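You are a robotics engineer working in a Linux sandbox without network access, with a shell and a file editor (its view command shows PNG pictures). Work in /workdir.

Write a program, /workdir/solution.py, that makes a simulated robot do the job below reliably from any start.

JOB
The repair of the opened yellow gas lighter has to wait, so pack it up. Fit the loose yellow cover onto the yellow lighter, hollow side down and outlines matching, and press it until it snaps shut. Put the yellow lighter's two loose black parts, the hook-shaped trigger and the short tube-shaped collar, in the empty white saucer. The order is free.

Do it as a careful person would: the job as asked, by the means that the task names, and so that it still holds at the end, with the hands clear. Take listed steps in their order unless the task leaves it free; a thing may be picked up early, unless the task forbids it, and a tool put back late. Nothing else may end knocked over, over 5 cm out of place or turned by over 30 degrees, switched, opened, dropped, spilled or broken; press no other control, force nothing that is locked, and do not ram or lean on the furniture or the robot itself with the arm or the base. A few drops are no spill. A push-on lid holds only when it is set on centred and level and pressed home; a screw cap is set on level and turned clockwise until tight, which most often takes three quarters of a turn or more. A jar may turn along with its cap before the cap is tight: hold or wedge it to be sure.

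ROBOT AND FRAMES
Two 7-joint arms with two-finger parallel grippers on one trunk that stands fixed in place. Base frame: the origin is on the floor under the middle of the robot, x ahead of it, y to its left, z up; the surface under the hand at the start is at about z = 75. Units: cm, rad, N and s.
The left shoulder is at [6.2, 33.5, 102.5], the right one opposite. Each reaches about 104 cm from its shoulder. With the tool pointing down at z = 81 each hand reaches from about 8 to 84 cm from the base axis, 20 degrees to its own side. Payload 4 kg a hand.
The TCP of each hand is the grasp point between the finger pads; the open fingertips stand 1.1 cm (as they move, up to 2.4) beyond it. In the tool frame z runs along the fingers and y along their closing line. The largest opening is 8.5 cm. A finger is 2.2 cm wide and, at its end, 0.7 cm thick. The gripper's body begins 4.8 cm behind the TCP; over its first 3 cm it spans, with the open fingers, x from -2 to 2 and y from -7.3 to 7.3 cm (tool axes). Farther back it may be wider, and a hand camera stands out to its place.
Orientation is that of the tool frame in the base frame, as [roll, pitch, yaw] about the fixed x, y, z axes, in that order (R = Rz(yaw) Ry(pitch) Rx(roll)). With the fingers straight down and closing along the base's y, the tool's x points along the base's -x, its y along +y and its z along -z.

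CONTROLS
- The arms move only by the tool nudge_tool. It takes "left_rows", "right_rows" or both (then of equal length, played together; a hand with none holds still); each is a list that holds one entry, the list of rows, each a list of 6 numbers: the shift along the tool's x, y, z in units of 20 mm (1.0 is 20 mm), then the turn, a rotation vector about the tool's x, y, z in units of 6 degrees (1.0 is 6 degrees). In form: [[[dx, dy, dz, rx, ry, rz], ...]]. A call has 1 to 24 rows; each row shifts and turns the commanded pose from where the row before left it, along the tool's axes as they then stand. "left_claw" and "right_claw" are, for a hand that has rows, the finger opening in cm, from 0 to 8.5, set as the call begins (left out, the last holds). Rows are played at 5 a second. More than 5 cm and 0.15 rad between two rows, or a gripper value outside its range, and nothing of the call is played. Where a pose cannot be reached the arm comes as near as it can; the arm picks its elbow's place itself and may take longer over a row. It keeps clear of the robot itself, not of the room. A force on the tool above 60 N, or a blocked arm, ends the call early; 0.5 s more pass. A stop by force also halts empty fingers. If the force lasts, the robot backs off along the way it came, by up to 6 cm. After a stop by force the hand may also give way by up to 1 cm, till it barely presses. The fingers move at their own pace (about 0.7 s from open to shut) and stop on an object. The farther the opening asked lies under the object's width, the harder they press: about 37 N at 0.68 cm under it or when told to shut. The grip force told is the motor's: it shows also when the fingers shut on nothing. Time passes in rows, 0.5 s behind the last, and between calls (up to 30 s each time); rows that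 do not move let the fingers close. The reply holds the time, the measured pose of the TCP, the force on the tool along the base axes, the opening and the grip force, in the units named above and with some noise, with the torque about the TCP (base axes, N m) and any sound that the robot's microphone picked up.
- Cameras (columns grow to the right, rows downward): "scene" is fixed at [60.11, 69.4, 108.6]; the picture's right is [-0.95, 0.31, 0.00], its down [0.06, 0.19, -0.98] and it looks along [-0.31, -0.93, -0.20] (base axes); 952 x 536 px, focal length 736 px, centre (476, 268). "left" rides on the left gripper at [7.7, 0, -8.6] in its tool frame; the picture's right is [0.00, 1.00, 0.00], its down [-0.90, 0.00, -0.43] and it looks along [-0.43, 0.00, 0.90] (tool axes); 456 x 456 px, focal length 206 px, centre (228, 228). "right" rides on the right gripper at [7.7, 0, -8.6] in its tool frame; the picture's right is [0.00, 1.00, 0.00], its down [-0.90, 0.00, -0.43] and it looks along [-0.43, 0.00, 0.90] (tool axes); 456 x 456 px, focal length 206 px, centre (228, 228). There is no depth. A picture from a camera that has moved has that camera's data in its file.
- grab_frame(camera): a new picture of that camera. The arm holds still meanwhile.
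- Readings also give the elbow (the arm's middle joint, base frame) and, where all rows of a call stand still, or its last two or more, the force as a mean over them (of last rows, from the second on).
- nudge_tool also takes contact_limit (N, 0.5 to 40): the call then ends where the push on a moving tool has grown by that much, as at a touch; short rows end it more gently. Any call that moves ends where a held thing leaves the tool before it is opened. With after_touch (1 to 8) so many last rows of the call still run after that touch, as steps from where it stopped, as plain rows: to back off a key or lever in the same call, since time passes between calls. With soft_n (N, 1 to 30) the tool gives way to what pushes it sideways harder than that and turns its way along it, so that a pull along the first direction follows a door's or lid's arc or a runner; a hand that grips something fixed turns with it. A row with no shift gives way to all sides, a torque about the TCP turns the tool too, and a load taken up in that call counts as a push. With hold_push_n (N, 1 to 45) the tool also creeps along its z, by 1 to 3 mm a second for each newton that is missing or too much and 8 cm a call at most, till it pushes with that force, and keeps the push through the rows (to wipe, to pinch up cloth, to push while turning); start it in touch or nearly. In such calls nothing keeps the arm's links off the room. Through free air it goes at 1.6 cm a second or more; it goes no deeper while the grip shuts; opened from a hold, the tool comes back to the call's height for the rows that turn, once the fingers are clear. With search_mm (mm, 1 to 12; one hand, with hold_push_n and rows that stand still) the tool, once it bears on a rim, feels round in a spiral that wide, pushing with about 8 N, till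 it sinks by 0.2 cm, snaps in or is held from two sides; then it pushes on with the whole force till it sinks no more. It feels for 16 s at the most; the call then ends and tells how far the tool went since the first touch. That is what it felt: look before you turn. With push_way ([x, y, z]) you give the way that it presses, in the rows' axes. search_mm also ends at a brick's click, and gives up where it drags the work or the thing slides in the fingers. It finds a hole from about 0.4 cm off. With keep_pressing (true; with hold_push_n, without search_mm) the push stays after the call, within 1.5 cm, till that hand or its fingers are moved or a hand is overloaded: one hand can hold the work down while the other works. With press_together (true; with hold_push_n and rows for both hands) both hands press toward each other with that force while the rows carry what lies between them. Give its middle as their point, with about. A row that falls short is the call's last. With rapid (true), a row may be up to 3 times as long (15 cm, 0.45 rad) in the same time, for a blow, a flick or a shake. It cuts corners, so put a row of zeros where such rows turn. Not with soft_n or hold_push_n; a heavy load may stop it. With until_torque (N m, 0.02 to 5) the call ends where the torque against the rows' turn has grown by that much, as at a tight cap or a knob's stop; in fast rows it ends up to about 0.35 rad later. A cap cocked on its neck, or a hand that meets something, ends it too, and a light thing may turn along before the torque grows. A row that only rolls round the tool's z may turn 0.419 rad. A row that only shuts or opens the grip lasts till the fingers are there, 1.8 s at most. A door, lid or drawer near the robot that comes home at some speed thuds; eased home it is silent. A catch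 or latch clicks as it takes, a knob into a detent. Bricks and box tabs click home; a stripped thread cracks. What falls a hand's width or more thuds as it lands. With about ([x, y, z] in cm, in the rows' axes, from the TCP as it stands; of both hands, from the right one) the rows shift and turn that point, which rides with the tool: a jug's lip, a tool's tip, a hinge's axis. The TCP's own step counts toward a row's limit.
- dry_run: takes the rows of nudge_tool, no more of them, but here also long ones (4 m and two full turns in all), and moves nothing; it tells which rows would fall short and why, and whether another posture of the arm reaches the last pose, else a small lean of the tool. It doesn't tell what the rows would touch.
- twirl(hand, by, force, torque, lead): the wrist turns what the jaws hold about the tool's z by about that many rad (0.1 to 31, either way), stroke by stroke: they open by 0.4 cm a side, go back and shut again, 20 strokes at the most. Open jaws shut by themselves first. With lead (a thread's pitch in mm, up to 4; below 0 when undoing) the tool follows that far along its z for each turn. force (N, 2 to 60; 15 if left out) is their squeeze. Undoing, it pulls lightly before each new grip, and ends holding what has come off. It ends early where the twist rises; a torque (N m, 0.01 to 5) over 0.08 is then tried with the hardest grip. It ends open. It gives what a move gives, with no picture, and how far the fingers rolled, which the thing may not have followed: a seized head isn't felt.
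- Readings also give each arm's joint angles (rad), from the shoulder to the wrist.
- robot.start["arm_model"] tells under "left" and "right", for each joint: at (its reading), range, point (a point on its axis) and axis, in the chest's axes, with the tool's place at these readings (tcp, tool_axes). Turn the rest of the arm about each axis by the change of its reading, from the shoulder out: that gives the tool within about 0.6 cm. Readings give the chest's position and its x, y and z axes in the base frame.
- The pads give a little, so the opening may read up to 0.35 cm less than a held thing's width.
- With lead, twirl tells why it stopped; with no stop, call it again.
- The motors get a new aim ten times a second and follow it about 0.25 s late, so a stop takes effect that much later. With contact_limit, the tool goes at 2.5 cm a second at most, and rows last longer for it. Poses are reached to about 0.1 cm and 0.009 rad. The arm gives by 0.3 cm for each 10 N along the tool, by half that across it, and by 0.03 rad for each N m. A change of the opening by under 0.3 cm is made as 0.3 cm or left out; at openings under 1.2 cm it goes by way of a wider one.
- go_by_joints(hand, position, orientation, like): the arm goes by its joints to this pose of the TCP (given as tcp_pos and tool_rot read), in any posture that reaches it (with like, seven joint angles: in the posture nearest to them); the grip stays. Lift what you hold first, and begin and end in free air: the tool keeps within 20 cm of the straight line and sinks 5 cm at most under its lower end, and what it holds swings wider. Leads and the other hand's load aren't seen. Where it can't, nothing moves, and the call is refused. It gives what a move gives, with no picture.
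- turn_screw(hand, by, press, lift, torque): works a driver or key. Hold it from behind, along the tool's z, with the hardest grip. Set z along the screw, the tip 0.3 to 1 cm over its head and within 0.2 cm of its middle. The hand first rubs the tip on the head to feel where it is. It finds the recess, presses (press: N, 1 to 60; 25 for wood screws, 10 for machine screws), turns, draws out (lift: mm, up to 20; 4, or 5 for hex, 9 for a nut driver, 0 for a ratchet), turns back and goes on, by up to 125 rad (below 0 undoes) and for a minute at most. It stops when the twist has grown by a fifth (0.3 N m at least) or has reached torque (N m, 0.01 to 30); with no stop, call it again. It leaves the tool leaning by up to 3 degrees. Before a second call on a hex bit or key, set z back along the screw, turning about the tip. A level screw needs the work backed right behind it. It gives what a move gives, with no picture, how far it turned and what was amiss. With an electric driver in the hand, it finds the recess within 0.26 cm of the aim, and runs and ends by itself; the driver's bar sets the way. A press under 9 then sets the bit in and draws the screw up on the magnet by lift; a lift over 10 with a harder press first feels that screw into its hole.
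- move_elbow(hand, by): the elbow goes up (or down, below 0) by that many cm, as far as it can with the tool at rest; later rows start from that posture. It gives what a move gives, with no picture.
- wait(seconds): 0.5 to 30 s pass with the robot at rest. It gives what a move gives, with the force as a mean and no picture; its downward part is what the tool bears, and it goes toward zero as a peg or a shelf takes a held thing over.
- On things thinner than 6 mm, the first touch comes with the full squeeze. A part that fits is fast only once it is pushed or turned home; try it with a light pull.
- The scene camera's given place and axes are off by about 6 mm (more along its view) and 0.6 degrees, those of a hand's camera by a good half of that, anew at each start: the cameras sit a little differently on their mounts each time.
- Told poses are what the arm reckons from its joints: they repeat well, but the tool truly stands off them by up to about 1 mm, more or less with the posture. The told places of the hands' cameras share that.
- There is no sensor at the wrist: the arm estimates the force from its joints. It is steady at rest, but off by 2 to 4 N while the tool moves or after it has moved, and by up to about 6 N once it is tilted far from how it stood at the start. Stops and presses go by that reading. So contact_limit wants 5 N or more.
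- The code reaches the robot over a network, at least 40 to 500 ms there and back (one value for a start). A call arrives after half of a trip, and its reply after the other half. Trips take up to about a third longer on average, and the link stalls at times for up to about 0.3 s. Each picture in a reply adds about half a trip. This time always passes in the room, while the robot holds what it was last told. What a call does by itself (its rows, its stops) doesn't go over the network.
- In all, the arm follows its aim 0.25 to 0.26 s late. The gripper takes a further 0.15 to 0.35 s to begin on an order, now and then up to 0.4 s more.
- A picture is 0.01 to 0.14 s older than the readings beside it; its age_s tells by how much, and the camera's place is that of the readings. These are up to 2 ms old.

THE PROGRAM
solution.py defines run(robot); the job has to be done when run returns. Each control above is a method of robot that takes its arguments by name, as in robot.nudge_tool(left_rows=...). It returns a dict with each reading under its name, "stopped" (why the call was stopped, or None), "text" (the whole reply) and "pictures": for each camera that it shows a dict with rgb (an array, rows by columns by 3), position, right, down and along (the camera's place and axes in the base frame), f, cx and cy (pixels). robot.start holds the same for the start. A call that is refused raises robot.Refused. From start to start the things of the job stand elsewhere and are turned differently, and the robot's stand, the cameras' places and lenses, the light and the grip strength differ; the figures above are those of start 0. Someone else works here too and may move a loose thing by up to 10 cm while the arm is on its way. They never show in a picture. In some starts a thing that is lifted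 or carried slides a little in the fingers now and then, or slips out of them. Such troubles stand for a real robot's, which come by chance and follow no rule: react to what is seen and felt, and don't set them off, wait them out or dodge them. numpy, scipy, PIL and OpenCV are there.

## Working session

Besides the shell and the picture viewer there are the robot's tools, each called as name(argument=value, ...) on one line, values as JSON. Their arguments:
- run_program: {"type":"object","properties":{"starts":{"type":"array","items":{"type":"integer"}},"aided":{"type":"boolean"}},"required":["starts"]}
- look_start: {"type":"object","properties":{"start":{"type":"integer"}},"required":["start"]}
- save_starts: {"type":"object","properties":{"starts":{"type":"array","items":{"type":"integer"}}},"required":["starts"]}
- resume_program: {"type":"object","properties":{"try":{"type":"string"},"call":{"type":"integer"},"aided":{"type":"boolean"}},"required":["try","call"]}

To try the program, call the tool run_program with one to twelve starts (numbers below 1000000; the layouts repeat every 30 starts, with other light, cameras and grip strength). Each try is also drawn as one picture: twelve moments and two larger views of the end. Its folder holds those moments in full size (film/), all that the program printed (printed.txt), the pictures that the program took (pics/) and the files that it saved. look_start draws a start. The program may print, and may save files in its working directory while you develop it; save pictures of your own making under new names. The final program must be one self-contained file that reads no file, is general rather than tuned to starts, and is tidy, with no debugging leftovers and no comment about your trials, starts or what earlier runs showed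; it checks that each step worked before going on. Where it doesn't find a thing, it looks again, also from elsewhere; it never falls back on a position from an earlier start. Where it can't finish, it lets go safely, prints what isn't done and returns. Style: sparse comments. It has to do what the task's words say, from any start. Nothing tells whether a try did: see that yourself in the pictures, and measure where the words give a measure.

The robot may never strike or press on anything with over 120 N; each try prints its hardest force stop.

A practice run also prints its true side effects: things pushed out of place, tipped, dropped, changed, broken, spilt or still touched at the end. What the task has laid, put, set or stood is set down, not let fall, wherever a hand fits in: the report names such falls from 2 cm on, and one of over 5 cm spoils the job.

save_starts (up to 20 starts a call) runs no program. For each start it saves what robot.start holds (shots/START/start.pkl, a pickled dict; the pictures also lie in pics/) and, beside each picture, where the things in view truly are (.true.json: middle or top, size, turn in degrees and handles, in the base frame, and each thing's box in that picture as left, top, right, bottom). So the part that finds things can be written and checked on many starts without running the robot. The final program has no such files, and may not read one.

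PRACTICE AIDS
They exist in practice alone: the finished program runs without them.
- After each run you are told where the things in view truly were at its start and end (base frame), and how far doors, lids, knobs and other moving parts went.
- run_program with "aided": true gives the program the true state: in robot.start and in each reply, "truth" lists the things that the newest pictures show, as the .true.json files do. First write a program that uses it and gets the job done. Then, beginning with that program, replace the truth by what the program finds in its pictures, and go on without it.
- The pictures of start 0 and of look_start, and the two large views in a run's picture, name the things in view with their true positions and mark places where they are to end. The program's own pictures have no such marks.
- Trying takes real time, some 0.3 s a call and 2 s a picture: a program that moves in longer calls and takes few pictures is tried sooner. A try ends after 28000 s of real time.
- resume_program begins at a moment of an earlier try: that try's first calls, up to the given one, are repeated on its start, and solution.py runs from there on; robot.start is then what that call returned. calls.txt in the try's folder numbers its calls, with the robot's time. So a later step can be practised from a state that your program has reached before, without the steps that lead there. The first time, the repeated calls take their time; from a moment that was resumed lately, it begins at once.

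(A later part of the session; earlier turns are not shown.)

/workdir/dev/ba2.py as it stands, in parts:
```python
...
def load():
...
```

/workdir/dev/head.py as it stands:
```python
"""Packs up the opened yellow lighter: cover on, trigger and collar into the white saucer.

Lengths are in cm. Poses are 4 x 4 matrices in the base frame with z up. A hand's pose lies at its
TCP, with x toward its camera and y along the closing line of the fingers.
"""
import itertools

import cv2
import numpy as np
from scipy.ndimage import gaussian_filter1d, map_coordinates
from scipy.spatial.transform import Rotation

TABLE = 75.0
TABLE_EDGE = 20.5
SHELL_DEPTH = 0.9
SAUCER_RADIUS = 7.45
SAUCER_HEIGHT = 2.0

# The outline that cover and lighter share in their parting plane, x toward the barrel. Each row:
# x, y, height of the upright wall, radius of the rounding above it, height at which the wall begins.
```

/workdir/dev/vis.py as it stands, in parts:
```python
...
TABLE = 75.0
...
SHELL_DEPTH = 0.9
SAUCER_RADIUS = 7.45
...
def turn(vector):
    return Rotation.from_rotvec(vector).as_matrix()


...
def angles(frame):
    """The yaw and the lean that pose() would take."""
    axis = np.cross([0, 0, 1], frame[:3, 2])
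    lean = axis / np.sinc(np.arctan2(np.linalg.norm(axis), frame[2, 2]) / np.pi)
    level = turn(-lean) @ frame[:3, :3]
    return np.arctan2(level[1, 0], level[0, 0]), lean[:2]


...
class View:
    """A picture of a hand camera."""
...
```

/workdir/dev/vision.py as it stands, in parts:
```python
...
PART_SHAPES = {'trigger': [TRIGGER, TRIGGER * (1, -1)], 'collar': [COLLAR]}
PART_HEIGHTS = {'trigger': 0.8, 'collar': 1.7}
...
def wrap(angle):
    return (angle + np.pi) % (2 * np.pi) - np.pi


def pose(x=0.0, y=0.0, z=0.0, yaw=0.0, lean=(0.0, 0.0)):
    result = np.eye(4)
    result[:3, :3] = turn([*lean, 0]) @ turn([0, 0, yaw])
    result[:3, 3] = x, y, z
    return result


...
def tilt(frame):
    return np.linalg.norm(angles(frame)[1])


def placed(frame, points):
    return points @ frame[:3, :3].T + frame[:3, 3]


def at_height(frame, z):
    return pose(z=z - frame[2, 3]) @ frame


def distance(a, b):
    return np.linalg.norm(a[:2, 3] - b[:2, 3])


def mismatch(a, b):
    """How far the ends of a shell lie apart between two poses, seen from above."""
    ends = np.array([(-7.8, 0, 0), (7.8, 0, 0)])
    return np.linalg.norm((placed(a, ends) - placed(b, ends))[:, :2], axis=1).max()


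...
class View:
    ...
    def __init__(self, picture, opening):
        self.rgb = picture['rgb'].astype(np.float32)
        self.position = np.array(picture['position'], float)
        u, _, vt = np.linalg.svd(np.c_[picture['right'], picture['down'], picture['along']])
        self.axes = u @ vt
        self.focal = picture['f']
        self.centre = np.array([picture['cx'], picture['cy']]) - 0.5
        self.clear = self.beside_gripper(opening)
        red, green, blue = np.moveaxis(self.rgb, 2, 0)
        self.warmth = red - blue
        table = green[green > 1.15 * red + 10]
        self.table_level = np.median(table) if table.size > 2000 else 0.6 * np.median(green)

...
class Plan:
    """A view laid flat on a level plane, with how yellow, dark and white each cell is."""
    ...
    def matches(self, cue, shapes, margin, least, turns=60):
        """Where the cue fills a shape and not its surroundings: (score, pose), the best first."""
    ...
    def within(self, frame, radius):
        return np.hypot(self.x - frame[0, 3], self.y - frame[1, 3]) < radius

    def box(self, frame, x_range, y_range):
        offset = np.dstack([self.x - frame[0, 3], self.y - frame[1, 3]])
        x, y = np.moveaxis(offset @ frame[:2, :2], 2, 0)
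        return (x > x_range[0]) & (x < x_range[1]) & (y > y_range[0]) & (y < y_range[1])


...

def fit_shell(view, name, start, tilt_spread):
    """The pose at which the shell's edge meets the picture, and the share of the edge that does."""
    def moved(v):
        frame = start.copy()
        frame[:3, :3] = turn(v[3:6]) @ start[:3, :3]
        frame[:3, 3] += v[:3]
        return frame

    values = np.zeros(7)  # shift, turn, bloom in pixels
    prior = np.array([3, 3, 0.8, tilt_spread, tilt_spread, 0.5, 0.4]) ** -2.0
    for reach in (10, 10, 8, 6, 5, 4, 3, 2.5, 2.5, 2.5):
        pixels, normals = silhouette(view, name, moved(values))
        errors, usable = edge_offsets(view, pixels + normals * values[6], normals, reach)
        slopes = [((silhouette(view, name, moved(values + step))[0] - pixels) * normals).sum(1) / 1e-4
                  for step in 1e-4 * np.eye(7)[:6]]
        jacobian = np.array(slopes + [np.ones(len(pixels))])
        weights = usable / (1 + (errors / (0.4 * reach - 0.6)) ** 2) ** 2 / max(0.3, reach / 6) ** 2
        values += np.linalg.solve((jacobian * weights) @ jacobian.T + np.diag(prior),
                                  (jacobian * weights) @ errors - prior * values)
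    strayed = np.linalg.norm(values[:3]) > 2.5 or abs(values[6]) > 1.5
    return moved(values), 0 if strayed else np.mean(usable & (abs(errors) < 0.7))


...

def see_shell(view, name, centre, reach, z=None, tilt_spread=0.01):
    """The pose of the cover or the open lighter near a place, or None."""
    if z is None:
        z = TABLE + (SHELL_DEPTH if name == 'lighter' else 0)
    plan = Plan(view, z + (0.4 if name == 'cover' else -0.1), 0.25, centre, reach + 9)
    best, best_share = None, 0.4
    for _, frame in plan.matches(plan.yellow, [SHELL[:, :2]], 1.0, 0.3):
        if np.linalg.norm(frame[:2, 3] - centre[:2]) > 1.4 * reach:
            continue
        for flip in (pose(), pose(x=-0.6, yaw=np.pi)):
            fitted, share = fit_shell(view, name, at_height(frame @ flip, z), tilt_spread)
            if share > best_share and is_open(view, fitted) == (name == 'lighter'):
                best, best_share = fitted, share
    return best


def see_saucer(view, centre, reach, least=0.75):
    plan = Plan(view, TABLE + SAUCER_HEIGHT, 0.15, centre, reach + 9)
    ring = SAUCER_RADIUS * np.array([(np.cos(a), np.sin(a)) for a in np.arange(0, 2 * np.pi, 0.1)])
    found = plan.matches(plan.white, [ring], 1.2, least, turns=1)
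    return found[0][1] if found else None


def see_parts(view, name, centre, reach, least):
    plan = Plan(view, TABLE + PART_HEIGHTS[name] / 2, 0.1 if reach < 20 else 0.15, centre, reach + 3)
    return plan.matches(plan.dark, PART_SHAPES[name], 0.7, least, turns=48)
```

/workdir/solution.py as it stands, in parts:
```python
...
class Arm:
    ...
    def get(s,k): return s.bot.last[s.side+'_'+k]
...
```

```bash
cd /workdir; python3 - <<'E'
import sys,pickle; sys.path.insert(0,'dev')
from vis import *
np.set_printoptions(precision=3,suppress=True,linewidth=200)
O=[]
for f in ('runs/008_start4','runs/008_start12','runs/005_start4'):
  for e in pickle.load(open(f+'/log.pkl','rb')):
    h=e['hand']; R=Rotation.from_euler('xyz',e['last'][h+'_tool_rot']).as_matrix(); v=View(e['pic'],8.5)
    O.append([*(R.T@(v.position-e['last'][h+'_tcp_pos'])),*Rotation.from_matrix(R.T@v.axes).as_rotvec()])
O=np.array(O); print(O.mean(0),O.std(0),abs(O-O.mean(0)).max(0))
L=pickle.load(open('runs/005_start4/log.pkl','rb'))
print({k:v for k,v in L[9]['last'].items() if not k.startswith('right')})
print({k:v for k,v in L[9]['pic'].items() if k!='rgb'})
print([t for t in L[9]['truth'] if t['name'] in('lighter cover','gas lighter')])
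E
head -c 1500 runs/005_start4/calls.txt
```

```text
[ 7.676  0.008 -8.611 -0.349 -0.349  1.543] [0.052 0.059 0.051 0.002 0.002 0.002] [0.112 0.125 0.131 0.005 0.004 0.004]
{'stopped': None, 'text': "time: 27.1\nleft_tcp_pos: [32.85, 0.56, 78.3]\nleft_tool_rot: [-3.142, -0.007, 0.002]\nleft_contact_force: [-3.2, 1.6, 19.7]\nleft_mean force: [-2.92, 1.52, 19.27]\nleft_ft_torque: [0.32, -0.11, 0.13]\nleft_opening: 4.19\nleft_finger_force: 38.7\nleft_joint angles: [1.426, 0.784, 0.826, 1.96, -0.833, 0.773, -0.11]\nleft_elbow: [11.09, 3.38, 131.89]\nright_tcp_pos: [42.72, -33.52, 107.28]\nright_tool_rot: [3.141, 0.0, 3.141]\nright_contact_force: [0.3, 0.1, -0.5]\nright_mean force: [0.25, 0.15, -0.53]\nright_ft_torque: [-0.03, 0.09, 0.1]\nright_opening: 8.51\nright_finger_force: 0.1\nright_joint angles: [-0.981, 0.565, -1.576, 1.593, 0.565, 1.555, 2.534]\nright_elbow: [17.31, -51.89, 138.42]\nleft joints allow a turn about the tool's z of: [5.061, -3.316]\nchest position: [-0.03, -0.0, 102.47]\nchest axes: [[1.0, 0.0, 0.0003], [0.0, 1.0, -0.0001], [-0.0003, 0.0001, 1.0]]\nheard: snap", 'time': 27.1, 'left_tcp_pos': [32.85, 0.56, 78.3], 'left_tool_rot': [-3.142, -0.007, 0.002], 'left_contact_force': [-3.2, 1.6, 19.7], 'left_mean force': [-2.92, 1.52, 19.27], 'left_ft_torque': [0.32, -0.11, 0.13], 'left_opening': 4.19, 'left_finger_force': 38.7, 'left_joint angles': [1.426, 0.784, 0.826, 1.96, -0.833, 0.773, -0.11], 'left_elbow': [11.09, 3.38, 131.89], "left joints allow a turn about the tool's z of": [5.061, -3.316], 'chest position': [-0.03, -0.0, 102.47], 'chest axes': [[1.0, 0.0, 0.0003], [0.0, 1.0, -0.0001], [-0.0003, 0.0001, 1.0]], 'heard': 'snap', 'truth': [{'name': 'gas lighter', 'centre': [38.1, 0.4, 75.7], 'size': [27.0, 4.4, 1.5], 'yaw': 0.0, 'tilt': 0, 'foot_top_z':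 [75.0, 76.5]}, {'name': 'lighter trigger', 'centre': [28.1, -27.2, 75.4], 'size': [2.8, 4.5, 0.8], 'yaw': 154.0, 'tilt': 0, 'foot_top_z': [75.0, 75.8]}, {'name': 'parts saucer', 'centre': [31.4, -46.0, 76.0], 'size': [15.0, 14.8, 2.0], 'yaw': 32.0, 'tilt': 0, 'foot_top_z': [75.0, 77.0]}, {'name': 'lighter collar', 'centre': [69.0, -11.6, 75.9], 'size': [3.2, 1.9, 1.6], 'yaw': -174.0, 'tilt': 180, 'foot_top_z': [75.1, 76.7]}, {'name': 'lighter cover', 'centre': [32.5, 0.5, 76.4], 'size': [15.7, 4.4, 0.9], 'yaw': 0.0, 'tilt': 0, 'foot_top_z': [75.9, 76.8]}, {'name': 'yellow lighter igniter button', 'centre': [32.7, 1.1, 75.9], 'moves': 'slides', 'axis': [-1.0, 0.01, 0.0], 'now': -0.0, 'shut_open': [0.0, 0.4]}, {'name': 'yellow lighter gas lever', 'centre': [31.6, 0.1, 76.1], 'moves': 'slides', 'axis': [-1.0, 0.01, 0.0], 'now': -0.0, 'shut_open': [0.0, 0.4]}, {'name': 'gas hose', 'centre': [34.8, 0.4, 75.6], 'corners': [[38.4, 0.0, 75.9], [38.4, 0.0, 75.9], [30.9, -0.4, 75.9], [30.9, -0.4, 75.9]], 'top_z': 76.0}, {'name': 'ignition wire', 'centre': [35.5, 0.7, 76.1], 'corners': [[38.4, -0.2, 76.1], [36.5, 1.6, 76.0], [32.6, -0.5, 76.1], [32.6, -0.5, 76.1]], 'top_z': 76.2}, {'name': 'yellow lighter flame lever', 'centre': [30.7, -1.2, 75.9], 'moves': 'turns', 'axis': [1.0, -0.01, 0.0], 'pivot': [30.7, -0.4, 75.9], 'now': 0.0, 'shut_open': [-14.0, 14.0]}, {'name': 'nozzle insulator', 'centre': [58.7, -5.5, 75.4], 'size': [0.7, 0.6, 0.7], 'yaw': -62.0, 'tilt': 0, 'foot_top_z': [75.1, 75.7]}, {'name': 'small screwdriver', 'centre': [62.5, -10.7, 75.8], 'size': [13.4, 1.5, 1.8], 'yaw': 51.0, 'tilt': 30, 'foot_top_z': [74.7, 77.0]}, {'name': 'lace mat', 'centre': [65.0, 0.0, 75.0], 'corners': [[75.7, -19.4, 75.0], [75.7, 19.3, 75.0], [54.3, 19.3, 75.0], [54.3, -19.4, 75.0]], 'top_z':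 75.0, 'own_corners': [[52.6, 17.3, 75.0], [52.6, -17.4, 75.0], [77.4, -17.4, 75.0], [77.4, 17.3, 75.0]], 'lies_open': 1.0}, {'name': 'spare screw', 'centre': [61.5, 16.4, 75.2], 'size': [0.4, 0.4, 1.0], 'yaw': -133.0, 'tilt': 83, 'foot_top_z': [74.9, 75.5]}, {'name': 'tape roll', 'centre': [62.2, 24.5, 76.3], 'size': [9.0, 9.0, 2.4], 'yaw': -70.0, 'tilt': 1, 'foot_top_z': [75.0, 77.5]}, {'name': 'case screw', 'centre': [71.6, -4.6, 75.2], 'size': [0.4, 0.4, 1.0], 'yaw': -117.0, 'tilt': 83, 'foot_top_z': [75.0, 75.5]}]}
{'position': array([40.43,  0.59, 87.01]), 'right': array([ 0.003, -1.   ,  0.001]), 'down': array([-0.905, -0.002,  0.426]), 'along': array([-0.426, -0.002, -0.905]), 'f': 206.0, 'cx': 228.0, 'cy': 228.0, 'age_s': 0.036}
1 3.2 s nudge_tool
2 3.4 s grab_frame
3 5.3 s nudge_tool
4 5.5 s grab_frame
5 8.2 s nudge_tool
6 8.4 s grab_frame
7 10.0 s nudge_tool
8 10.2 s grab_frame
9 13.5 s nudge_tool
10 13.7 s grab_frame
11 15.4 s nudge_tool
12 15.6 s grab_frame
13 18.5 s nudge_tool
14 18.7 s grab_frame
15 21.4 s nudge_tool
16 21.6 s grab_frame
17 24.2 s nudge_tool
18 24.4 s grab_frame
19 27.1 s nudge_tool
20 27.3 s grab_frame
21 30.0 s nudge_tool
22 31.5 s nudge_tool
23 31.8 s grab_frameTraceback (most recent call last):
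  File "<stdin>", line 13, in <module>
KeyError: 'truth'
```

```bash
cd /workdir; python3 - <<'E'
import sys,pickle; sys.path.insert(0,'dev')
from vis import *
np.set_printoptions(precision=3,suppress=True,linewidth=200)
O=[]
for s in range(30):
  st=pickle.load(open(f'shots/{s}/start.pkl','rb'))
  for h in ('left','right'):
    R=Rotation.from_euler('xyz',st[h+'_tool_rot']).as_matrix(); v=View(st['pictures'][h],8.5)
    O.append([*(R.T@(v.position-st[h+'_tcp_pos'])),*Rotation.from_matrix(R.T@v.axes).as_rotvec(),v.focal])
O=np.array(O); print(O.mean(0),O.std(0))
m=O.mean(0); Rm=turn(m[3:6]); print(Rm)
for f,n in (('runs/008_start4',17),('runs/005_start4',11)):
  for e in pickle.load(open(f+'/log.pkl','rb'))[:n]:
    v=View(e['pic'],8.5); R=v.axes@Rm.T; p=v.position-R@m[:3]
    H=np.eye(4); H[:3,:3]=R@np.diag([1,-1,-1]); y,l=angles(H)
    print(e['tag'],p,np.array([y,*l]),np.array(e['last']['left_tcp_pos'])-p)
E
```

```text
[  7.678  -0.005  -8.606  -0.348  -0.349   1.543 206.   ] [0.059 0.063 0.051 0.001 0.001 0.001 0.   ]
[[-0.    -0.903 -0.43 ]
 [ 1.     0.    -0.   ]
 [ 0.    -0.43   0.903]]
cover [41.394 14.468 79.953] [-2.968  0.003  0.002] [ 0.096 -0.008 -0.093]
cover [37.434 13.706 84.942] [-2.165 -0.001 -0.001] [ 0.086 -0.056 -0.042]
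cover [37.022 15.689 78.922] [-1.361  0.002  0.006] [ 0.128 -0.019 -0.022]
cover [32.326 16.954 81.931] [-0.563 -0.     0.006] [ 0.114 -0.034 -0.051]
cover [37.453 13.797 78.956] [0.239 0.    0.006] [ 0.097 -0.037 -0.086]
cover [34.927  9.455 80.966] [ 1.036 -0.003  0.   ] [ 0.083  0.005 -0.046]
cover [37.221 14.744 83.987] [ 1.839 -0.003 -0.001] [ 0.069 -0.024 -0.057]
cover [37.54  14.762 78.824] [-1.572  0.004  0.003] [ 0.06  -0.022 -0.054]
cover [37.479 13.757 78.814] [0.001 0.001 0.003] [ 0.101 -0.047 -0.054]
lighter [32.476  1.543 83.851] [ 1.502 -0.001  0.002] [ 0.064 -0.063 -0.011]
lighter [28.664 -2.737 80.877] [ 0.701 -0.002  0.   ] [ 0.076 -0.063 -0.027]
lighter [32.445  0.5   78.811] [-0.099 -0.004  0.004] [ 0.095 -0.01  -0.051]
lighter [28.713  5.228 81.883] [-0.898 -0.003  0.003] [ 0.097 -0.008 -0.063]
lighter [32.664  2.489 78.823] [-1.701  0.004  0.003] [ 0.076 -0.049 -0.063]
lighter [32.399  0.604 84.896] [-2.496 -0.002  0.001] [ 0.091 -0.054 -0.056]
lighter [36.415 -0.117 79.856] [2.985 0.002 0.003] [ 0.085 -0.063 -0.036]
lighter [31.409  0.503 79.886] [-0.    -0.002  0.002] [ 0.061 -0.053 -0.056]
above [37.466 13.401 82.104] [-1.566  0.004  0.004] [ 0.104 -0.031 -0.044]
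at [37.469 13.35  77.403] [-1.567  0.004  0.004] [ 0.091 -0.04  -0.073]
gripped [37.431 13.287 77.45 ] [-1.567  0.003  0.003] [ 0.069  0.003 -0.06 ]
lifted [37.48  13.324 81.097] [-1.568  0.003  0.002] [ 0.07  -0.034 -0.037]
over [32.715  0.637 81.05 ] [0.001 0.002 0.001] [ 0.105 -0.037 -0.07 ]
near [32.794  0.624 79.091] [-0.     0.002  0.001] [ 0.106 -0.034 -0.081]
touch [32.823  0.59  78.501] [-0.001  0.001  0.002] [ 0.037 -0.03  -0.041]
press8 [32.853  0.56  78.482] [-0.001 -0.001  0.001] [ 0.047 -0.01  -0.042]
press14 [32.842  0.561 78.466] [ 0.002 -0.001 -0.002] [ 0.048 -0.031 -0.046]
press20 [32.795  0.556 78.366] [ 0.003 -0.001 -0.005] [ 0.055  0.004 -0.066]
done [32.795  0.605 81.187] [ 0.002 -0.003  0.004] [ 0.055 -0.035 -0.047]
```

```bash
cd /workdir; python3 - <<'E'
s=open('dev/vision.py').read()
s=s.replace("""        frame = start.copy()
        frame[:3, :3] = turn(v[3:6]) @ start[:3, :3]
        frame[:3, 3] += v[:3]
        return frame
""","""        return start @ pose(*v[:4], v[4:6])
""")
s=s.replace("values = np.zeros(7)  # shift, turn, bloom in pixels","values = np.zeros(7)  # shift, yaw, lean, bloom in pixels")
s=s.replace("np.array([3, 3, 0.8, tilt_spread, tilt_spread, 0.5, 0.4])","np.array([3, 3, 0.8, 0.5, *lean_spread, 0.4])")
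s=s.replace("def fit_shell(view, name, start, tilt_spread):","def fit_shell(view, name, start, lean_spread):")
s=s.replace("z=None, tilt_spread=0.01):","z=None, lean_spread=(0.005, 0.005)):").replace("z), tilt_spread)","z), lean_spread)")
s=s.replace("""        self.axes = u @ vt
""","""        self.axes = u @ vt
        self.frame = np.block([[self.axes, self.position[:, None]], [0, 0, 0, 1]])
""")
s+='''

def see_shells(view, name, centre, reach):
    frame = see_shell(view, name, centre, reach)
    return [] if frame is None else [(1.0, frame)]


def confirm_part(view, name, near):
    """The part's pose if a thing of its shape lies alone near a place, with the plan that shows it."""
    plan = Plan(view, TABLE + PART_HEIGHTS[name] / 2, 0.1, near[:2, 3], 15)
    found = {kind: plan.matches(plan.dark, shapes, 0.7, 0.5) for kind, shapes in PART_SHAPES.items()}
    _, blobs = cv2.connectedComponents(((plan.dark > 0.5) & plan.seen).astype(np.uint8))
    for score, frame in found[name]:
        rival = max([s for kind in found if kind != name for s, f in found[kind] if distance(f, frame) < 2],
                    default=0)
        touched = np.unique(blobs[plan.within(frame, 1.0) & (blobs > 0)])
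        area = np.isin(blobs, touched).sum() * plan.cell ** 2
        if score > max(rival, 0.62) and 2.8 < area < 8.5:
            yield frame, plan


def parts_in_saucer(view, saucer):
    plan = Plan(view, TABLE + 1.0, 0.1, saucer[:2, 3], 10)
    dark = plan.dark * plan.within(saucer, SAUCER_RADIUS - 0.8)
    area = dark[plan.seen].sum() * plan.cell ** 2
    if area < 2.0:
        return set()
    if area > 7.0:
        return set(PART_SHAPES)
    scores = {name: plan.matches(dark, shapes, 0.7, -1)[0][0] for name, shapes in PART_SHAPES.items()}
    return {max(scores, key=scores.get)}
'''
open('dev/vision.py','w').write(s)
E
cat > dev/motion.py <<'E'


TOOL_AXES = np.diag([1.0, -1.0, -1.0])
WRIST_LENGTH = 31.0
HOVER = TABLE + 7.5
COVER_GRIP = pose(x=0.4, z=2.35)
COVER_OPENING = 5.6
# Per grip: where it lies on the part, the part's width there, and how much less it is liked.
PART_GRIPS = {
    'trigger': [(pose(), 2.9, 0.0), (pose(-0.55, 1.0, yaw=np.pi / 2), 1.4, 1.2)],
    'collar': [(pose(), 1.6, 0.0), (pose(yaw=np.pi / 2), 3.2, 1.5)],
}


def raised(frame, by):
    return pose(z=by) @ frame


def tip_reach(opening):
    """How far the fingertips stand beyond the TCP."""
    return np.interp(opening, [1.2, 3, 4, 5, 6, 7, 8.5], [2.42, 2.35, 2.25, 2.1, 1.9, 1.62, 1.07])


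class Arm:
    def __init__(self, body, side):
        self.body, self.side = body, side
        self.sign = 1 if side == 'left' else -1
        self.shoulder = np.array([6.2, 33.5 * self.sign, 102.5])
        self.rest = pose(32, 48 * self.sign, 103)
        self.aim = self.measured()
        self.mount = np.linalg.inv(self.aim) @ View(body.readings['pictures'][side], self.opening).frame
        self.table_as_seen = TABLE

    def read(self, name):
        return self.body.readings[f'{self.side}_{name}']

    @property
    def opening(self):
        return self.read('opening')

    def measured(self):
        frame = pose(*self.read('tcp_pos'))
        frame[:3, :3] = Rotation.from_euler('xyz', self.read('tool_rot')).as_matrix() @ TOOL_AXES
        return frame

    def bearing(self, frame):
        dx, dy = frame[:2, 3] - self.shoulder[:2]
        return np.arctan2(dy, dx)

    def twist(self, frame):
        return wrap(angles(frame)[0] - self.bearing(frame))

    def strain(self, frame):
        """A cost that is small well inside the arm's reach and large near its limits."""
        stretch = np.linalg.norm(frame[:3, 3] + WRIST_LENGTH * frame[:3, 2] - self.shoulder)
        twist = abs(self.twist(frame))
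        return (0.3 * max(stretch - 66, 30 - stretch, 0) ** 2 + 20 * max(twist - 2.0, 0) ** 2 + 0.15 * twist)

    def eased(self, frame):
        """The hand pose leaned about its TCP as far as the reach asks for."""
        leans = itertools.product((0, 0.15, -0.15, 0.3, -0.3), (0, 0.15, 0.3, -0.15, -0.3, -0.45))
        return min((frame @ pose(lean=lean) for lean in leans), key=lambda f: self.strain(f) + 3 * tilt(f))

    def rows(self, goal, step):
        (yaw, lean), (goal_yaw, goal_lean) = angles(self.aim), angles(goal)
        shift = goal[:3, 3] - self.aim[:3, 3]
        swing = wrap(goal_yaw - yaw)
        if abs(swing) > 0.05 or np.linalg.norm(shift) > 15:
            # Turn the way round that keeps the last joint off its stop.
            joint = -self.sign * self.read('joint angles')[6]
            twist = joint + wrap(self.twist(self.aim) - joint)
            swing = self.twist(goal) - twist + self.bearing(goal) - self.bearing(self.aim)
        rotation = np.hypot(swing, np.linalg.norm(goal_lean - lean))
        count = int(max(1, np.ceil(np.linalg.norm(shift) / step), np.ceil(rotation / 0.13)))
        path = [pose(*(self.aim[:3, 3] + t * shift), yaw + t * swing, lean + t * (goal_lean - lean))
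                for t in np.linspace(0, 1, count + 1)]
        rows = []
        for before, after in zip(path, path[1:]):
            change = np.linalg.inv(before) @ after
            spin = Rotation.from_matrix(change[:3, :3]).as_rotvec()
            rows.append(np.r_[TOOL_AXES @ change[:3, 3] / 2, TOOL_AXES @ spin / np.radians(6)].tolist())
        return rows

    def play(self, rows, claw=None, **options):
        if claw is not None:
            options[f'{self.side}_claw'] = float(claw)
        for i in range(0, len(rows), 24):
            self.body.nudge(**{f'{self.side}_rows': [rows[i:i + 24]]}, **options)
            if self.body.readings['stopped']:
                self.aim = self.measured()
                return False
        return True

    def go(self, goal, claw=None, step=4.0, **options):
        """Moves in a straight line and tells whether the hand got there."""
        if not self.play(self.rows(goal, step), claw, **options):
            return False
        arrived = np.linalg.norm(self.measured()[:3, 3] - goal[:3, 3]) < 0.5
        self.aim = goal if arrived else self.measured()
        return arrived

    def travel(self, goal, claw=None, step=4.0):
        """Takes the empty hand somewhere, with the other arm out of the way."""
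        for other in self.body.arms:
            if other is not self and distance(other.aim, other.rest) > 1:
                other.park()
        if self.aim[2, 3] < HOVER - 0.5:
            self.go(at_height(self.aim, HOVER))
        return self.go(goal, claw, step)

    def park(self):
        self.go(at_height(self.aim, max(self.aim[2, 3], 92)))
        self.go(self.rest)

    def feel(self, goal, force=5.0, step=0.12):
        """Creeps toward a pose and tells whether something was met on the way."""
        return not self.go(goal, step=step, contact_limit=force) and bool(self.body.readings['stopped'])

    def set_claw(self, opening):
        self.play([[0.0] * 6] * 5, opening)

    def holds(self):
        return self.opening > 0.6 and self.read('finger_force') > 5

    def release(self):
        self.set_claw(min(self.opening + 1.2, 8.5))
        self.go(at_height(self.aim, HOVER))

    def put_down(self):
        if self.holds():
            self.feel(at_height(self.aim, TABLE + 1), step=0.2)
        self.release()

    def look(self):
        """A new view, which also tells more finely than the readings where the hand stands."""
        picture = self.body.robot.grab_frame(camera=self.side)['pictures'][self.side]
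        view = View(picture, self.opening)
        view.hand = view.frame @ np.linalg.inv(self.mount)
        return view

    def look_down_on(self, frame, height):
        """Looks with the empty hand from a height, with the place in the open part of the picture."""
        above = pose(*frame[:2, 3], TABLE + height, self.bearing(frame))
        self.travel(self.eased(above @ pose(x=-4)), claw=8.5)
        return self.look()


class Body:
    def __init__(self, robot):
        self.robot, self.readings = robot, robot.start
        self.snapped = False
        self.arms = [Arm(self, 'left'), Arm(self, 'right')]

    def nudge(self, **arguments):
        self.readings = self.robot.nudge_tool(**arguments)
        self.snapped |= 'snap' in str(self.readings.get('heard'))

    def nearest_arm(self, frame):
        return min(self.arms, key=lambda arm: abs(np.linalg.norm(frame[:2, 3] - arm.shoulder[:2]) - 40))


class Survey:
    """Pairs of views from high above the table, taken when needed and from new places each round."""

    STATIONS = [(0, pose(38, 18, 103)), (1, pose(38, -20, 103)), (1, pose(54, -4, 103, lean=(0, -0.3)))]
    CHANGES = [pose(), pose(-3, 9, 2, 0.6), pose(-3, -9, 2, -0.6)]

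    def __init__(self, body):
        self.body = body
        self.changes = itertools.cycle(self.CHANGES)
        self.pairs = []

    def forget(self):
        self.pairs = []

    def take(self):
        change = next(self.changes)
        for index, station in self.STATIONS:
            arm = self.body.arms[index]
            pair = []
            for offset in (-4, 4):
                arm.travel(pose(*change[:3, 3]) @ station @ pose(y=offset, yaw=angles(change)[0]), claw=8.5)
                pair.append(arm.look())
            self.pairs.append(pair)

    def sightings(self, detect):
        """Poses on which both views of a pair agree, as they do only for things on the table."""
        for _ in self.CHANGES:
            if not self.pairs:
                self.take()
            agreed = []
            for first, second in self.pairs:
                centre = first.position[:2] + 15 * first.axes[:2, 2]
                others = detect(second, centre, 32)
                agreed += [(score + other_score, frame) for score, frame in detect(first, centre, 32)
                           for other_score, other in others if distance(frame, other) < 0.8]
            told = []
            for _, frame in sorted(agreed, key=lambda item: -item[0]):
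                if all(distance(frame, earlier) > 3 for earlier in told):
                    told.append(frame)
                    yield frame
            self.forget()


class CoverJob:
    def __init__(self, body, survey):
        self.body, self.survey = body, survey
        self.cover = self.lighter = None
        self.handled = False

    def find(self, name):
        return next(self.survey.sightings(lambda view, *area: see_shells(view, name, *area)), None)

    def run(self):
        for _ in range(6):
            if self.cover is None:
                self.cover = self.find('cover')
            if self.lighter is None:
                self.lighter = self.find('lighter')
            if self.cover is None or self.lighter is None:
                return False
            arm, grip = self.choose_grip()
            if self.pick(arm, grip):
                self.fit(arm, grip)
            if self.body.snapped:
                return self.check(arm)
            self.survey.forget()
        return False

    def choose_grip(self):
        options = itertools.product(self.body.arms, (COVER_GRIP, COVER_GRIP @ pose(yaw=np.pi)))
        return min(options, key=lambda o: o[0].strain(self.cover @ o[1]) + o[0].strain(self.lighter @ o[1]))

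    def sight_cover(self, arm, grip):
        """Follows the cover until it is seen from right above its grip."""
        for _ in range(4):
            arm.travel(pose(*(self.cover @ grip)[:2, 3], HOVER, angles(self.cover @ grip)[0]), claw=8.5)
            seen = see_shell(arm.look(), 'cover', self.cover[:2, 3], 12, lean_spread=(0.1, 0.1))
            if seen is None:
                seen = see_shell(arm.look_down_on(self.cover, 20), 'cover', self.cover[:2, 3], 20)
                if seen is None:
                    break
            elif mismatch(seen, self.cover) < 1.5:
                return seen
            self.cover = seen
        return None

    def pick(self, arm, grip):
        self.cover = cover = self.sight_cover(arm, grip)
        if cover is None:
            return False
        if not self.handled:
            arm.table_as_seen = cover[2, 3]
        self.handled = True
        rise = cover[2, 3] - arm.table_as_seen
        flat = pose(*cover[:2, 3], TABLE, angles(cover)[0])
        on_table = rise < 0.4 and tilt(cover) < 0.06
        goal = (flat if on_table else at_height(cover, TABLE + rise)) @ grip
        arm.go(raised(goal, 1.6), claw=COVER_OPENING)
        if on_table:
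            touched = arm.feel(raised(goal, -1.2))
            if not touched or arm.aim[2, 3] > goal[2, 3] + 0.1:
                arm.release()
                return False
            arm.go(at_height(goal, arm.aim[2, 3] + 0.36))
        elif arm.feel(goal):
            arm.go(raised(arm.aim, 0.3))
        arm.set_claw(0)
        if not 3.6 < arm.opening < 4.7:
            arm.set_claw(COVER_OPENING)
            arm.release()
            return False
        return True

    def held_cover(self, view, held):
        """Where the cover sits in the hand, or None if that can't be seen."""
        expected = view.hand @ held
        cover, share = fit_shell(view, 'cover', expected, (0.01, 0.03))
        if share < 0.55:
            cover = see_shell(view, 'cover', expected[:2, 3], 3, expected[2, 3], (0.03, 0.15))
        return None if cover is None else np.linalg.inv(view.hand) @ cover

    def sight_lighter(self, arm, grip, held):
        """Holds the cover beside the lighter and measures both in one picture."""
        for _ in range(5):
            above = at_height(self.lighter @ grip, TABLE + 3 + grip[2, 3])
            sides = sorted((above @ pose(-4, y) for y in (-6.5, 6.5)), key=lambda f: distance(f, arm.aim))
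            for side in sides:
                if not arm.go(side, step=3) and not arm.holds():
                    return None
                view = arm.look()
                held = self.held_cover(view, held)
                if held is None or not arm.holds():
                    return None
                seen = see_shell(view, 'lighter', self.lighter[:2, 3], 12)
                if seen is not None:
                    break
            else:
                self.lighter = None
                return None
            moved, self.lighter = mismatch(seen, self.lighter), seen
            if moved < 1.0:
                arm.table_as_seen = seen[2, 3] - SHELL_DEPTH
                return held
        return None

    def lower_cover(self, arm, held):
        """Lowers the cover until it touches and tells whether it lies in its seat."""
        seat = self.lighter @ np.linalg.inv(held)
        if not (arm.go(raised(seat, 2.0), step=2) and arm.go(raised(seat, 0.9), step=0.4)):
            return False
        view = arm.look()
        again = self.held_cover(view, held)
        if again is None or mismatch(again, held) > 0.15:
            return False
        goal = seat @ np.linalg.inv(view.hand) @ arm.aim
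        arm.go(raised(goal, 0.6))
        touched = arm.feel(raised(goal, -0.5), step=0.08)
        return touched and arm.holds() and -0.15 < arm.aim[2, 3] - seat[2, 3] < 0.35

    def fit(self, arm, grip):
        held = np.linalg.inv(grip)
        origin = arm.aim
        forces = [22, 30]
        for _ in range(5):
            arm.go(at_height(arm.aim, TABLE + 3 + grip[2, 3]), step=1)
            held = self.sight_lighter(arm, grip, held) if arm.holds() else None
            if held is None or tilt(held) > 0.1 or mismatch(held, np.linalg.inv(grip)) > 1.2:
                break
            if self.lower_cover(arm, held):
                arm.feel(raised(arm.aim, -1.5), forces.pop(0), step=0.1)
                if self.body.snapped or not forces:
                    arm.release()
                    if not self.body.snapped:
                        self.press_with_fingertips(arm, grip)
                    self.cover = self.lighter
                    return
        if arm.holds() and distance(origin, self.lighter if self.lighter is not None else origin) > 6:
            arm.go(at_height(origin, arm.aim[2, 3]), step=3)
        self.cover = pose(*(arm.aim @ np.linalg.inv(grip))[:2, 3], TABLE, angles(arm.aim @ np.linalg.inv(grip))[0])
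        arm.put_down()

    def press_with_fingertips(self, arm, grip):
        cover = see_shell(arm.look(), 'cover', self.lighter[:2, 3], 3, self.lighter[2, 3], (0.03, 0.03))
        if cover is None or mismatch(cover, self.lighter) > 0.3:
            return
        for x in (-0.8, -3.5, 5.5):
            spot = pose(*placed(cover, np.array([x, -0.4, 0]))[:2], HOVER, angles(arm.aim)[0])
            arm.go(spot, claw=0)
            arm.go(at_height(spot, TABLE + 5.2))
            arm.feel(at_height(spot, TABLE + 2), 40, step=0.15)
            arm.go(spot)
            if self.body.snapped:
                return

    def check(self, arm):
        """After the snap the cover has to lie on the lighter, with none of the works showing."""
        for view in (arm.look, lambda: arm.look_down_on(self.lighter, 14)):
            view = view()
            cover = see_shell(view, 'cover', self.lighter[:2, 3], 12, self.lighter[2, 3])
            if cover is not None and see_shell(view, 'lighter', self.lighter[:2, 3], 12) is None:
                return True
        return False


class PartsJob:
    def __init__(self, body, survey):
        self.body, self.survey = body, survey
        self.saucer = None
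        self.misses = {name: [0] * len(grips) for name, grips in PART_GRIPS.items()}

    def run(self):
        """Returns the names of the parts that aren't in the saucer."""
        tries = dict.fromkeys(PART_SHAPES, 5)
        arm = None
        while True:
            stowed = self.inspect_saucer(arm)
            missing = [name for name in PART_SHAPES if name not in (stowed or ())]
            name = next((name for name in missing if tries[name] > 0), None)
            if stowed is None or name is None:
                return missing
            if tries[name] < 5:
                self.survey.forget()
            tries[name] -= 1
            sighted = self.find(name)
            if sighted is None:
                tries[name] = 0
                continue
            arm = sighted[0]
            if self.pick(name, *sighted):
                self.lay_in_saucer(arm, name)

    def inspect_saucer(self, arm):
        def detect(view, *area):
            saucer = see_saucer(view, *area)
            return [] if saucer is None else [(1.0, saucer)]

        known = [] if self.saucer is None else [self.saucer]
        for guess in itertools.chain(known, self.survey.sightings(detect)):
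            for _ in range(2):
                view = (arm or self.body.nearest_arm(guess)).look_down_on(guess, 16)
                saucer = see_saucer(view, guess[:2, 3], 12, 0.65)
                if saucer is None:
                    break
                if distance(saucer, guess) < 3:
                    self.saucer = saucer
                    return parts_in_saucer(view, saucer)
                guess = saucer
        return None

    def over_saucer(self, arm, z):
        above = pose(*self.saucer[:2, 3], z, arm.bearing(self.saucer))
        return arm.eased(above)

    def choose_grip(self, name, part, plan=None):
        """The arm, hand pose and opening for the grip that is easiest to reach and has most room."""
        options = []
        for index, (spot, width, dislike) in enumerate(PART_GRIPS[name]):
            grip = part @ spot
            yaw = np.arctan2(grip[1, 0], grip[0, 0])
            opening = width + 1.7
            cost = dislike + 0.8 * self.misses[name][index]
            if plan is not None:
                room = (width / 2 + 0.5, opening / 2 + 0.9)
                level = pose(*grip[:2, 3], 0, yaw)
                fingers = plan.box(level, (-1.3, 1.3), room) | plan.box(level, (-1.3, 1.3), (-room[1], -room[0]))
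                cost += 8 * np.maximum.reduce([plan.yellow, plan.dark, 0.5 * plan.white])[fingers].mean()
            for arm, half_turn, roll, pitch in itertools.product(
                    self.body.arms, (0, np.pi), (0, 0.12, -0.12), (0, 0.15, 0.3, -0.15, -0.3, -0.45, -0.6)):
                hand = (pose(*grip[:2, 3], TABLE + 0.5, yaw + half_turn) @ pose(lean=(roll, pitch))
                        @ pose(x=-0.9 * pitch, z=1.9))
                reach = np.linalg.norm(self.saucer[:2, 3] - arm.shoulder[:2])
                effort = (arm.strain(hand) + 2 * abs(pitch) + 6 * abs(roll) + 0.15 * max(reach - 62, 0)
                          + 0.01 * min(distance(hand, arm.aim), 30) + 0.05 * abs(arm.twist(hand) - arm.twist(arm.aim)))
                options.append((cost + effort, arm, hand, opening, index))
        return min(options, key=lambda option: option[0])[1:]

    def find(self, name):
        """Follows sightings of a part until it is seen from right above its grip."""
        def outside(frame):
            return distance(frame, self.saucer) > SAUCER_RADIUS - 1

        for part in filter(outside, self.survey.sightings(lambda view, *area: see_parts(view, name, *area, 0.42))):
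            arm, hand, *_ = self.choose_grip(name, part)
            for _ in range(4):
                arm.travel(at_height(hand, HOVER), claw=8.5)
                seen = next((s for s in confirm_part(arm.look(), name, part) if outside(s[0])), None)
                if seen is None:
                    break
                part, looked_with = seen[0], arm
                arm, hand, opening, index = self.choose_grip(name, *seen)
                if arm is looked_with and distance(hand, arm.aim) < 2 and abs(arm.twist(hand) - arm.twist(arm.aim)) < 0.5:
                    return arm, hand, opening, index
        return None

    def pick(self, name, arm, hand, opening, index):
        corners = np.array([(x, y * (opening / 2 + 0.7), -tip_reach(opening)) for x in (-1.1, 1.1) for y in (-1, 1)])
        landing = raised(hand, TABLE - placed(hand, corners)[:, 2].min())
        arm.go(raised(landing, 2.0), claw=opening)
        if arm.feel(raised(landing, -0.8), step=0.14) and arm.aim[2, 3] < landing[2, 3] + 0.45:
            arm.go(at_height(landing, arm.aim[2, 3] + 0.1 + tip_reach(opening - 1.7) - tip_reach(opening)))
            arm.set_claw(0)
            if arm.holds() and arm.go(raised(arm.aim, 3.4), step=1) and arm.holds():
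                return True
        self.misses[name][index] += 1
        arm.set_claw(opening)
        arm.release()
        return False

    def lay_in_saucer(self, arm, name):
        z = arm.aim[2, 3]
        shifts = iter([(-8, 0), (0, 9), (0, -9), (8, 0)])
        shift = (0, 0)
        for _ in range(8):
            hand = self.over_saucer(arm, z)
            camera = (hand @ arm.mount)[:2, 3] - hand[:2, 3]
            arm.go(pose(*(shift - 0.8 * camera)) @ hand, step=3)
            if not arm.holds():
                break
            view = arm.look()
            saucer = see_saucer(view, self.saucer[:2, 3], 12, 0.45)
            if saucer is None:
                shift = next(shifts, None)
                if shift is None:
                    break
                continue
            moved, self.saucer, shift = distance(saucer, self.saucer), saucer, (0, 0)
            if moved < 2:
                arm.go(self.free_spot(arm, view, z), step=2)
                break
        arm.put_down()

    def free_spot(self, arm, view, z):
        """A hand pose near the saucer's middle that keeps part and fingers off what lies there."""
        plan = Plan(view, TABLE + 1.0, 0.15, self.saucer[:2, 3], 9)
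        taken = plan.dark * plan.seen * plan.within(self.saucer, 5.5)
        centred = self.over_saucer(arm, z)
        centred = pose(*(1.9 * centred[:2, 2])) @ centred
        half = arm.opening / 2 + 1.3
        options = []
        for x, y in itertools.product(np.arange(-2, 2.1, 0.5), np.arange(-3, 3.1, 0.5)):
            level = pose(*self.saucer[:2, 3], 0, angles(centred)[0]) @ pose(x, y)
            overlap = taken[plan.box(level, (-2.3, 2.3), (-half, half))].sum() * plan.cell ** 2
            cost = 2 * overlap + abs(np.hypot(x, y) - 1.5) + 0.5 * abs(x)
            options.append((cost, pose(*(level[:2, 3] - self.saucer[:2, 3])) @ centred))
        return min(options, key=lambda option: option[0])[1]


def run(robot):
    body = Body(robot)
    survey = Survey(body)
    closed, missing = False, list(PART_SHAPES)
    try:
        closed = CoverJob(body, survey).run()
        missing = PartsJob(body, survey).run()
    except robot.Refused as refusal:
        print(f'The robot refused a move: {refusal}')
    for arm in body.arms:
        if arm.holds():
            arm.put_down()
        arm.park()
    if not closed:
        print("Not done: the cover isn't snapped onto the lighter.")
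    for name in missing:
        print(f"Not done: the {name} isn't in the saucer.")
E
cat > dev/hook.py <<'E'


# ---- practice instrumentation ----
import pickle as _pk
np.set_printoptions(precision=2, suppress=True, linewidth=200)
_LOG = []; _TR = open('trace.txt', 'w')
def _f(v):
    if isinstance(v, np.ndarray) and v.shape == (4, 4):
        y, l = np.arctan2(v[1, 0], v[0, 0]), angles(v)[1]
        return '<%.2f %.2f %.2f y%.1f l%.1f,%.1f>' % (*v[:3, 3], np.degrees(y), *np.degrees(l))
    if isinstance(v, (list, tuple)): return '(' + ' '.join(_f(x) for x in v) + ')'
    if isinstance(v, Arm): return v.side
    if isinstance(v, (float, np.floating)): return '%.2f' % v
    if isinstance(v, (View, Plan)): return '#%s' % getattr(v, 'n', '')
    if isinstance(v, (CoverJob, PartsJob, Survey)) or callable(v): return ''
    return str(v)
def _t(*a): print(*a, file=_TR, flush=True)
def _wrap(owner, name, post=None):
    fn = owner[name] if isinstance(owner, dict) else getattr(owner, name)
    def w(*a, **k):
        r = fn(*a, **k)
        _t(name, _f(a), {x: _f(y) for x, y in k.items()} or '', '->', _f(r), post(*a) if post else '')
        return r
    if isinstance(owner, dict): owner[name] = w
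    else: setattr(owner, name, w)
def _st(arm, *a):
    r = arm.body.readings
    tr = ' '.join('%s%s/%s/%s' % (t['name'].split()[-1][:3], t['centre'], t['yaw'], t['tilt']) for t in r.get('truth', []) if t['name'] in ('lighter cover', 'gas lighter')) if arm.aim[2, 3] < 80 else ''
    return 't%.0f z%.2f o%.2f g%.0f F%s %s %s %s' % (r['time'], arm.read('tcp_pos')[2], arm.opening, arm.read('finger_force'), arm.read('contact_force'), (r['stopped'] or '')[:60], r.get('heard') or '', tr)
_look = Arm.look
def _l(self):
    v = _look(self); v.n = len(_LOG)
    _LOG.append(dict(tag=self.side, opening=self.opening, hand=v.hand, pic=dict(rgb=v.rgb.astype(np.uint8), position=v.position, right=v.axes[:, 0], down=v.axes[:, 1], along=v.axes[:, 2], f=v.focal, cx=228., cy=228.)))
    _t('look', v.n, _f(v.hand)); return v
Arm.look = _l
for _n in ('go', 'set_claw'): _wrap(Arm, _n, _st)
for _n in ('see_shell', 'see_saucer', 'see_parts', 'parts_in_saucer'): _wrap(globals(), _n)
for _n in ('pick', 'held_cover', 'sight_lighter', 'lower_cover', 'check', 'press_with_fingertips'): _wrap(CoverJob, _n)
for _n in ('pick', 'find', 'choose_grip'): _wrap(PartsJob, _n)
_run = run
def run(robot):
    try: _run(robot)
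    finally: _pk.dump(_LOG, open('log.pkl', 'wb')); print('pictures', len(_LOG))
E
cat > dev/build.sh <<'E'
cd /workdir
cat dev/head.py dev/tables.txt dev/vision.py > dev/vis.py
cat dev/vis.py dev/motion.py > dev/core.py
if [ "$1" = final ]; then cp dev/core.py solution.py; else cat dev/core.py dev/hook.py $1 > solution.py; fi
python3 -c "import ast;ast.parse(open('/workdir/solution.py').read())"
E
sh dev/build.sh; wc -l dev/core.py
```

```text
868 dev/core.py
```

run_program(starts=[4], aided=true)

```text
start 4: the program ran to its end; ended at 226 s after 105 calls; force stops 0; side effects: none; picture: runs/009_start4/film.png
truly, at the start (base frame, cm): gas lighter middle [38.1, 0.5, 75.7], turned 0.0 degrees; lighter trigger middle [28.1, -27.2, 75.4], turned 154.0 degrees; parts saucer middle [31.4, -46.0, 76.0], turned 32.0 degrees; lighter collar middle [69.0, -11.6, 75.9], turned -174.0 degrees; ignition wire middle [35.5, 0.8, 76.1]; gas hose middle [34.8, 0.5, 75.6]; yellow lighter gas lever middle [31.6, 0.1, 76.1], slid to -0.0 (shut 0.0, open 0.4); yellow lighter flame lever middle [30.7, -1.2, 75.9], turned to 0.0 degrees (shut -14.0, open 14.0); lighter cover middle [37.5, 13.7, 75.5], turned -90.0 degrees; nozzle insulator middle [58.7, -5.5, 75.4], turned -62.0 degrees; small screwdriver middle [62.5, -10.7, 75.8], turned 51.0 degrees; can cap middle [75.0, -53.0, 91.1], turned 110.0 degrees; lace mat middle [65.0, 0.0, 75.0], its own corners [[52.6, 17.3, 75.0], [52.6, -17.4, 75.0], [77.4, -17.4, 75.0], [77.4, 17.3, 75.0]], 100% lying open; spare screw middle [61.5, 16.4, 75.2], turned -133.0 degrees; candle snuffer middle [53.6, -61.7, 76.6], turned -78.0 degrees
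truly, at the end (base frame, cm): gas lighter middle [38.1, 0.5, 75.7], turned 0.0 degrees; lighter trigger middle [31.5, -46.6, 76.0], turned 53.0 degrees; parts saucer middle [31.7, -45.4, 76.0], turned 32.0 degrees; lighter collar middle [33.0, -43.6, 76.3], turned 154.0 degrees; pliers middle [54.8, 46.2, 75.8], turned -22.0 degrees; tweezers middle [55.5, 37.6, 75.4], turned -8.0 degrees; tweezer arm middle [55.0, 38.1, 75.4], turned to -0.0 degrees (shut 0.0, open 4.0); candle snuffer middle [53.6, -61.7, 76.6], turned -78.0 degrees; sponge middle [63.0, -66.0, 76.6]; can cap middle [75.0, -53.0, 91.1], turned 110.0 degrees
truly, parts that move: yellow lighter gas lever slides from 0 (shut) to 4 (open) mm: -0 at the start, -0 to -0 on the way, -0 at the end; yellow lighter flame lever turns from -14 (shut) to 14 (open) degrees: 0 at the start, 0 to 0 on the way, 0 at the end; tweezer arm turns from 0 (shut) to 4 (open) degrees: -0 at the start, -0 to -0 on the way, -0 at the end; yellow lighter igniter button slides from 0 (shut) to 4 (open) mm: -0 at the start, -0 to -0 on the way, -0 at the end
pictures 27
```

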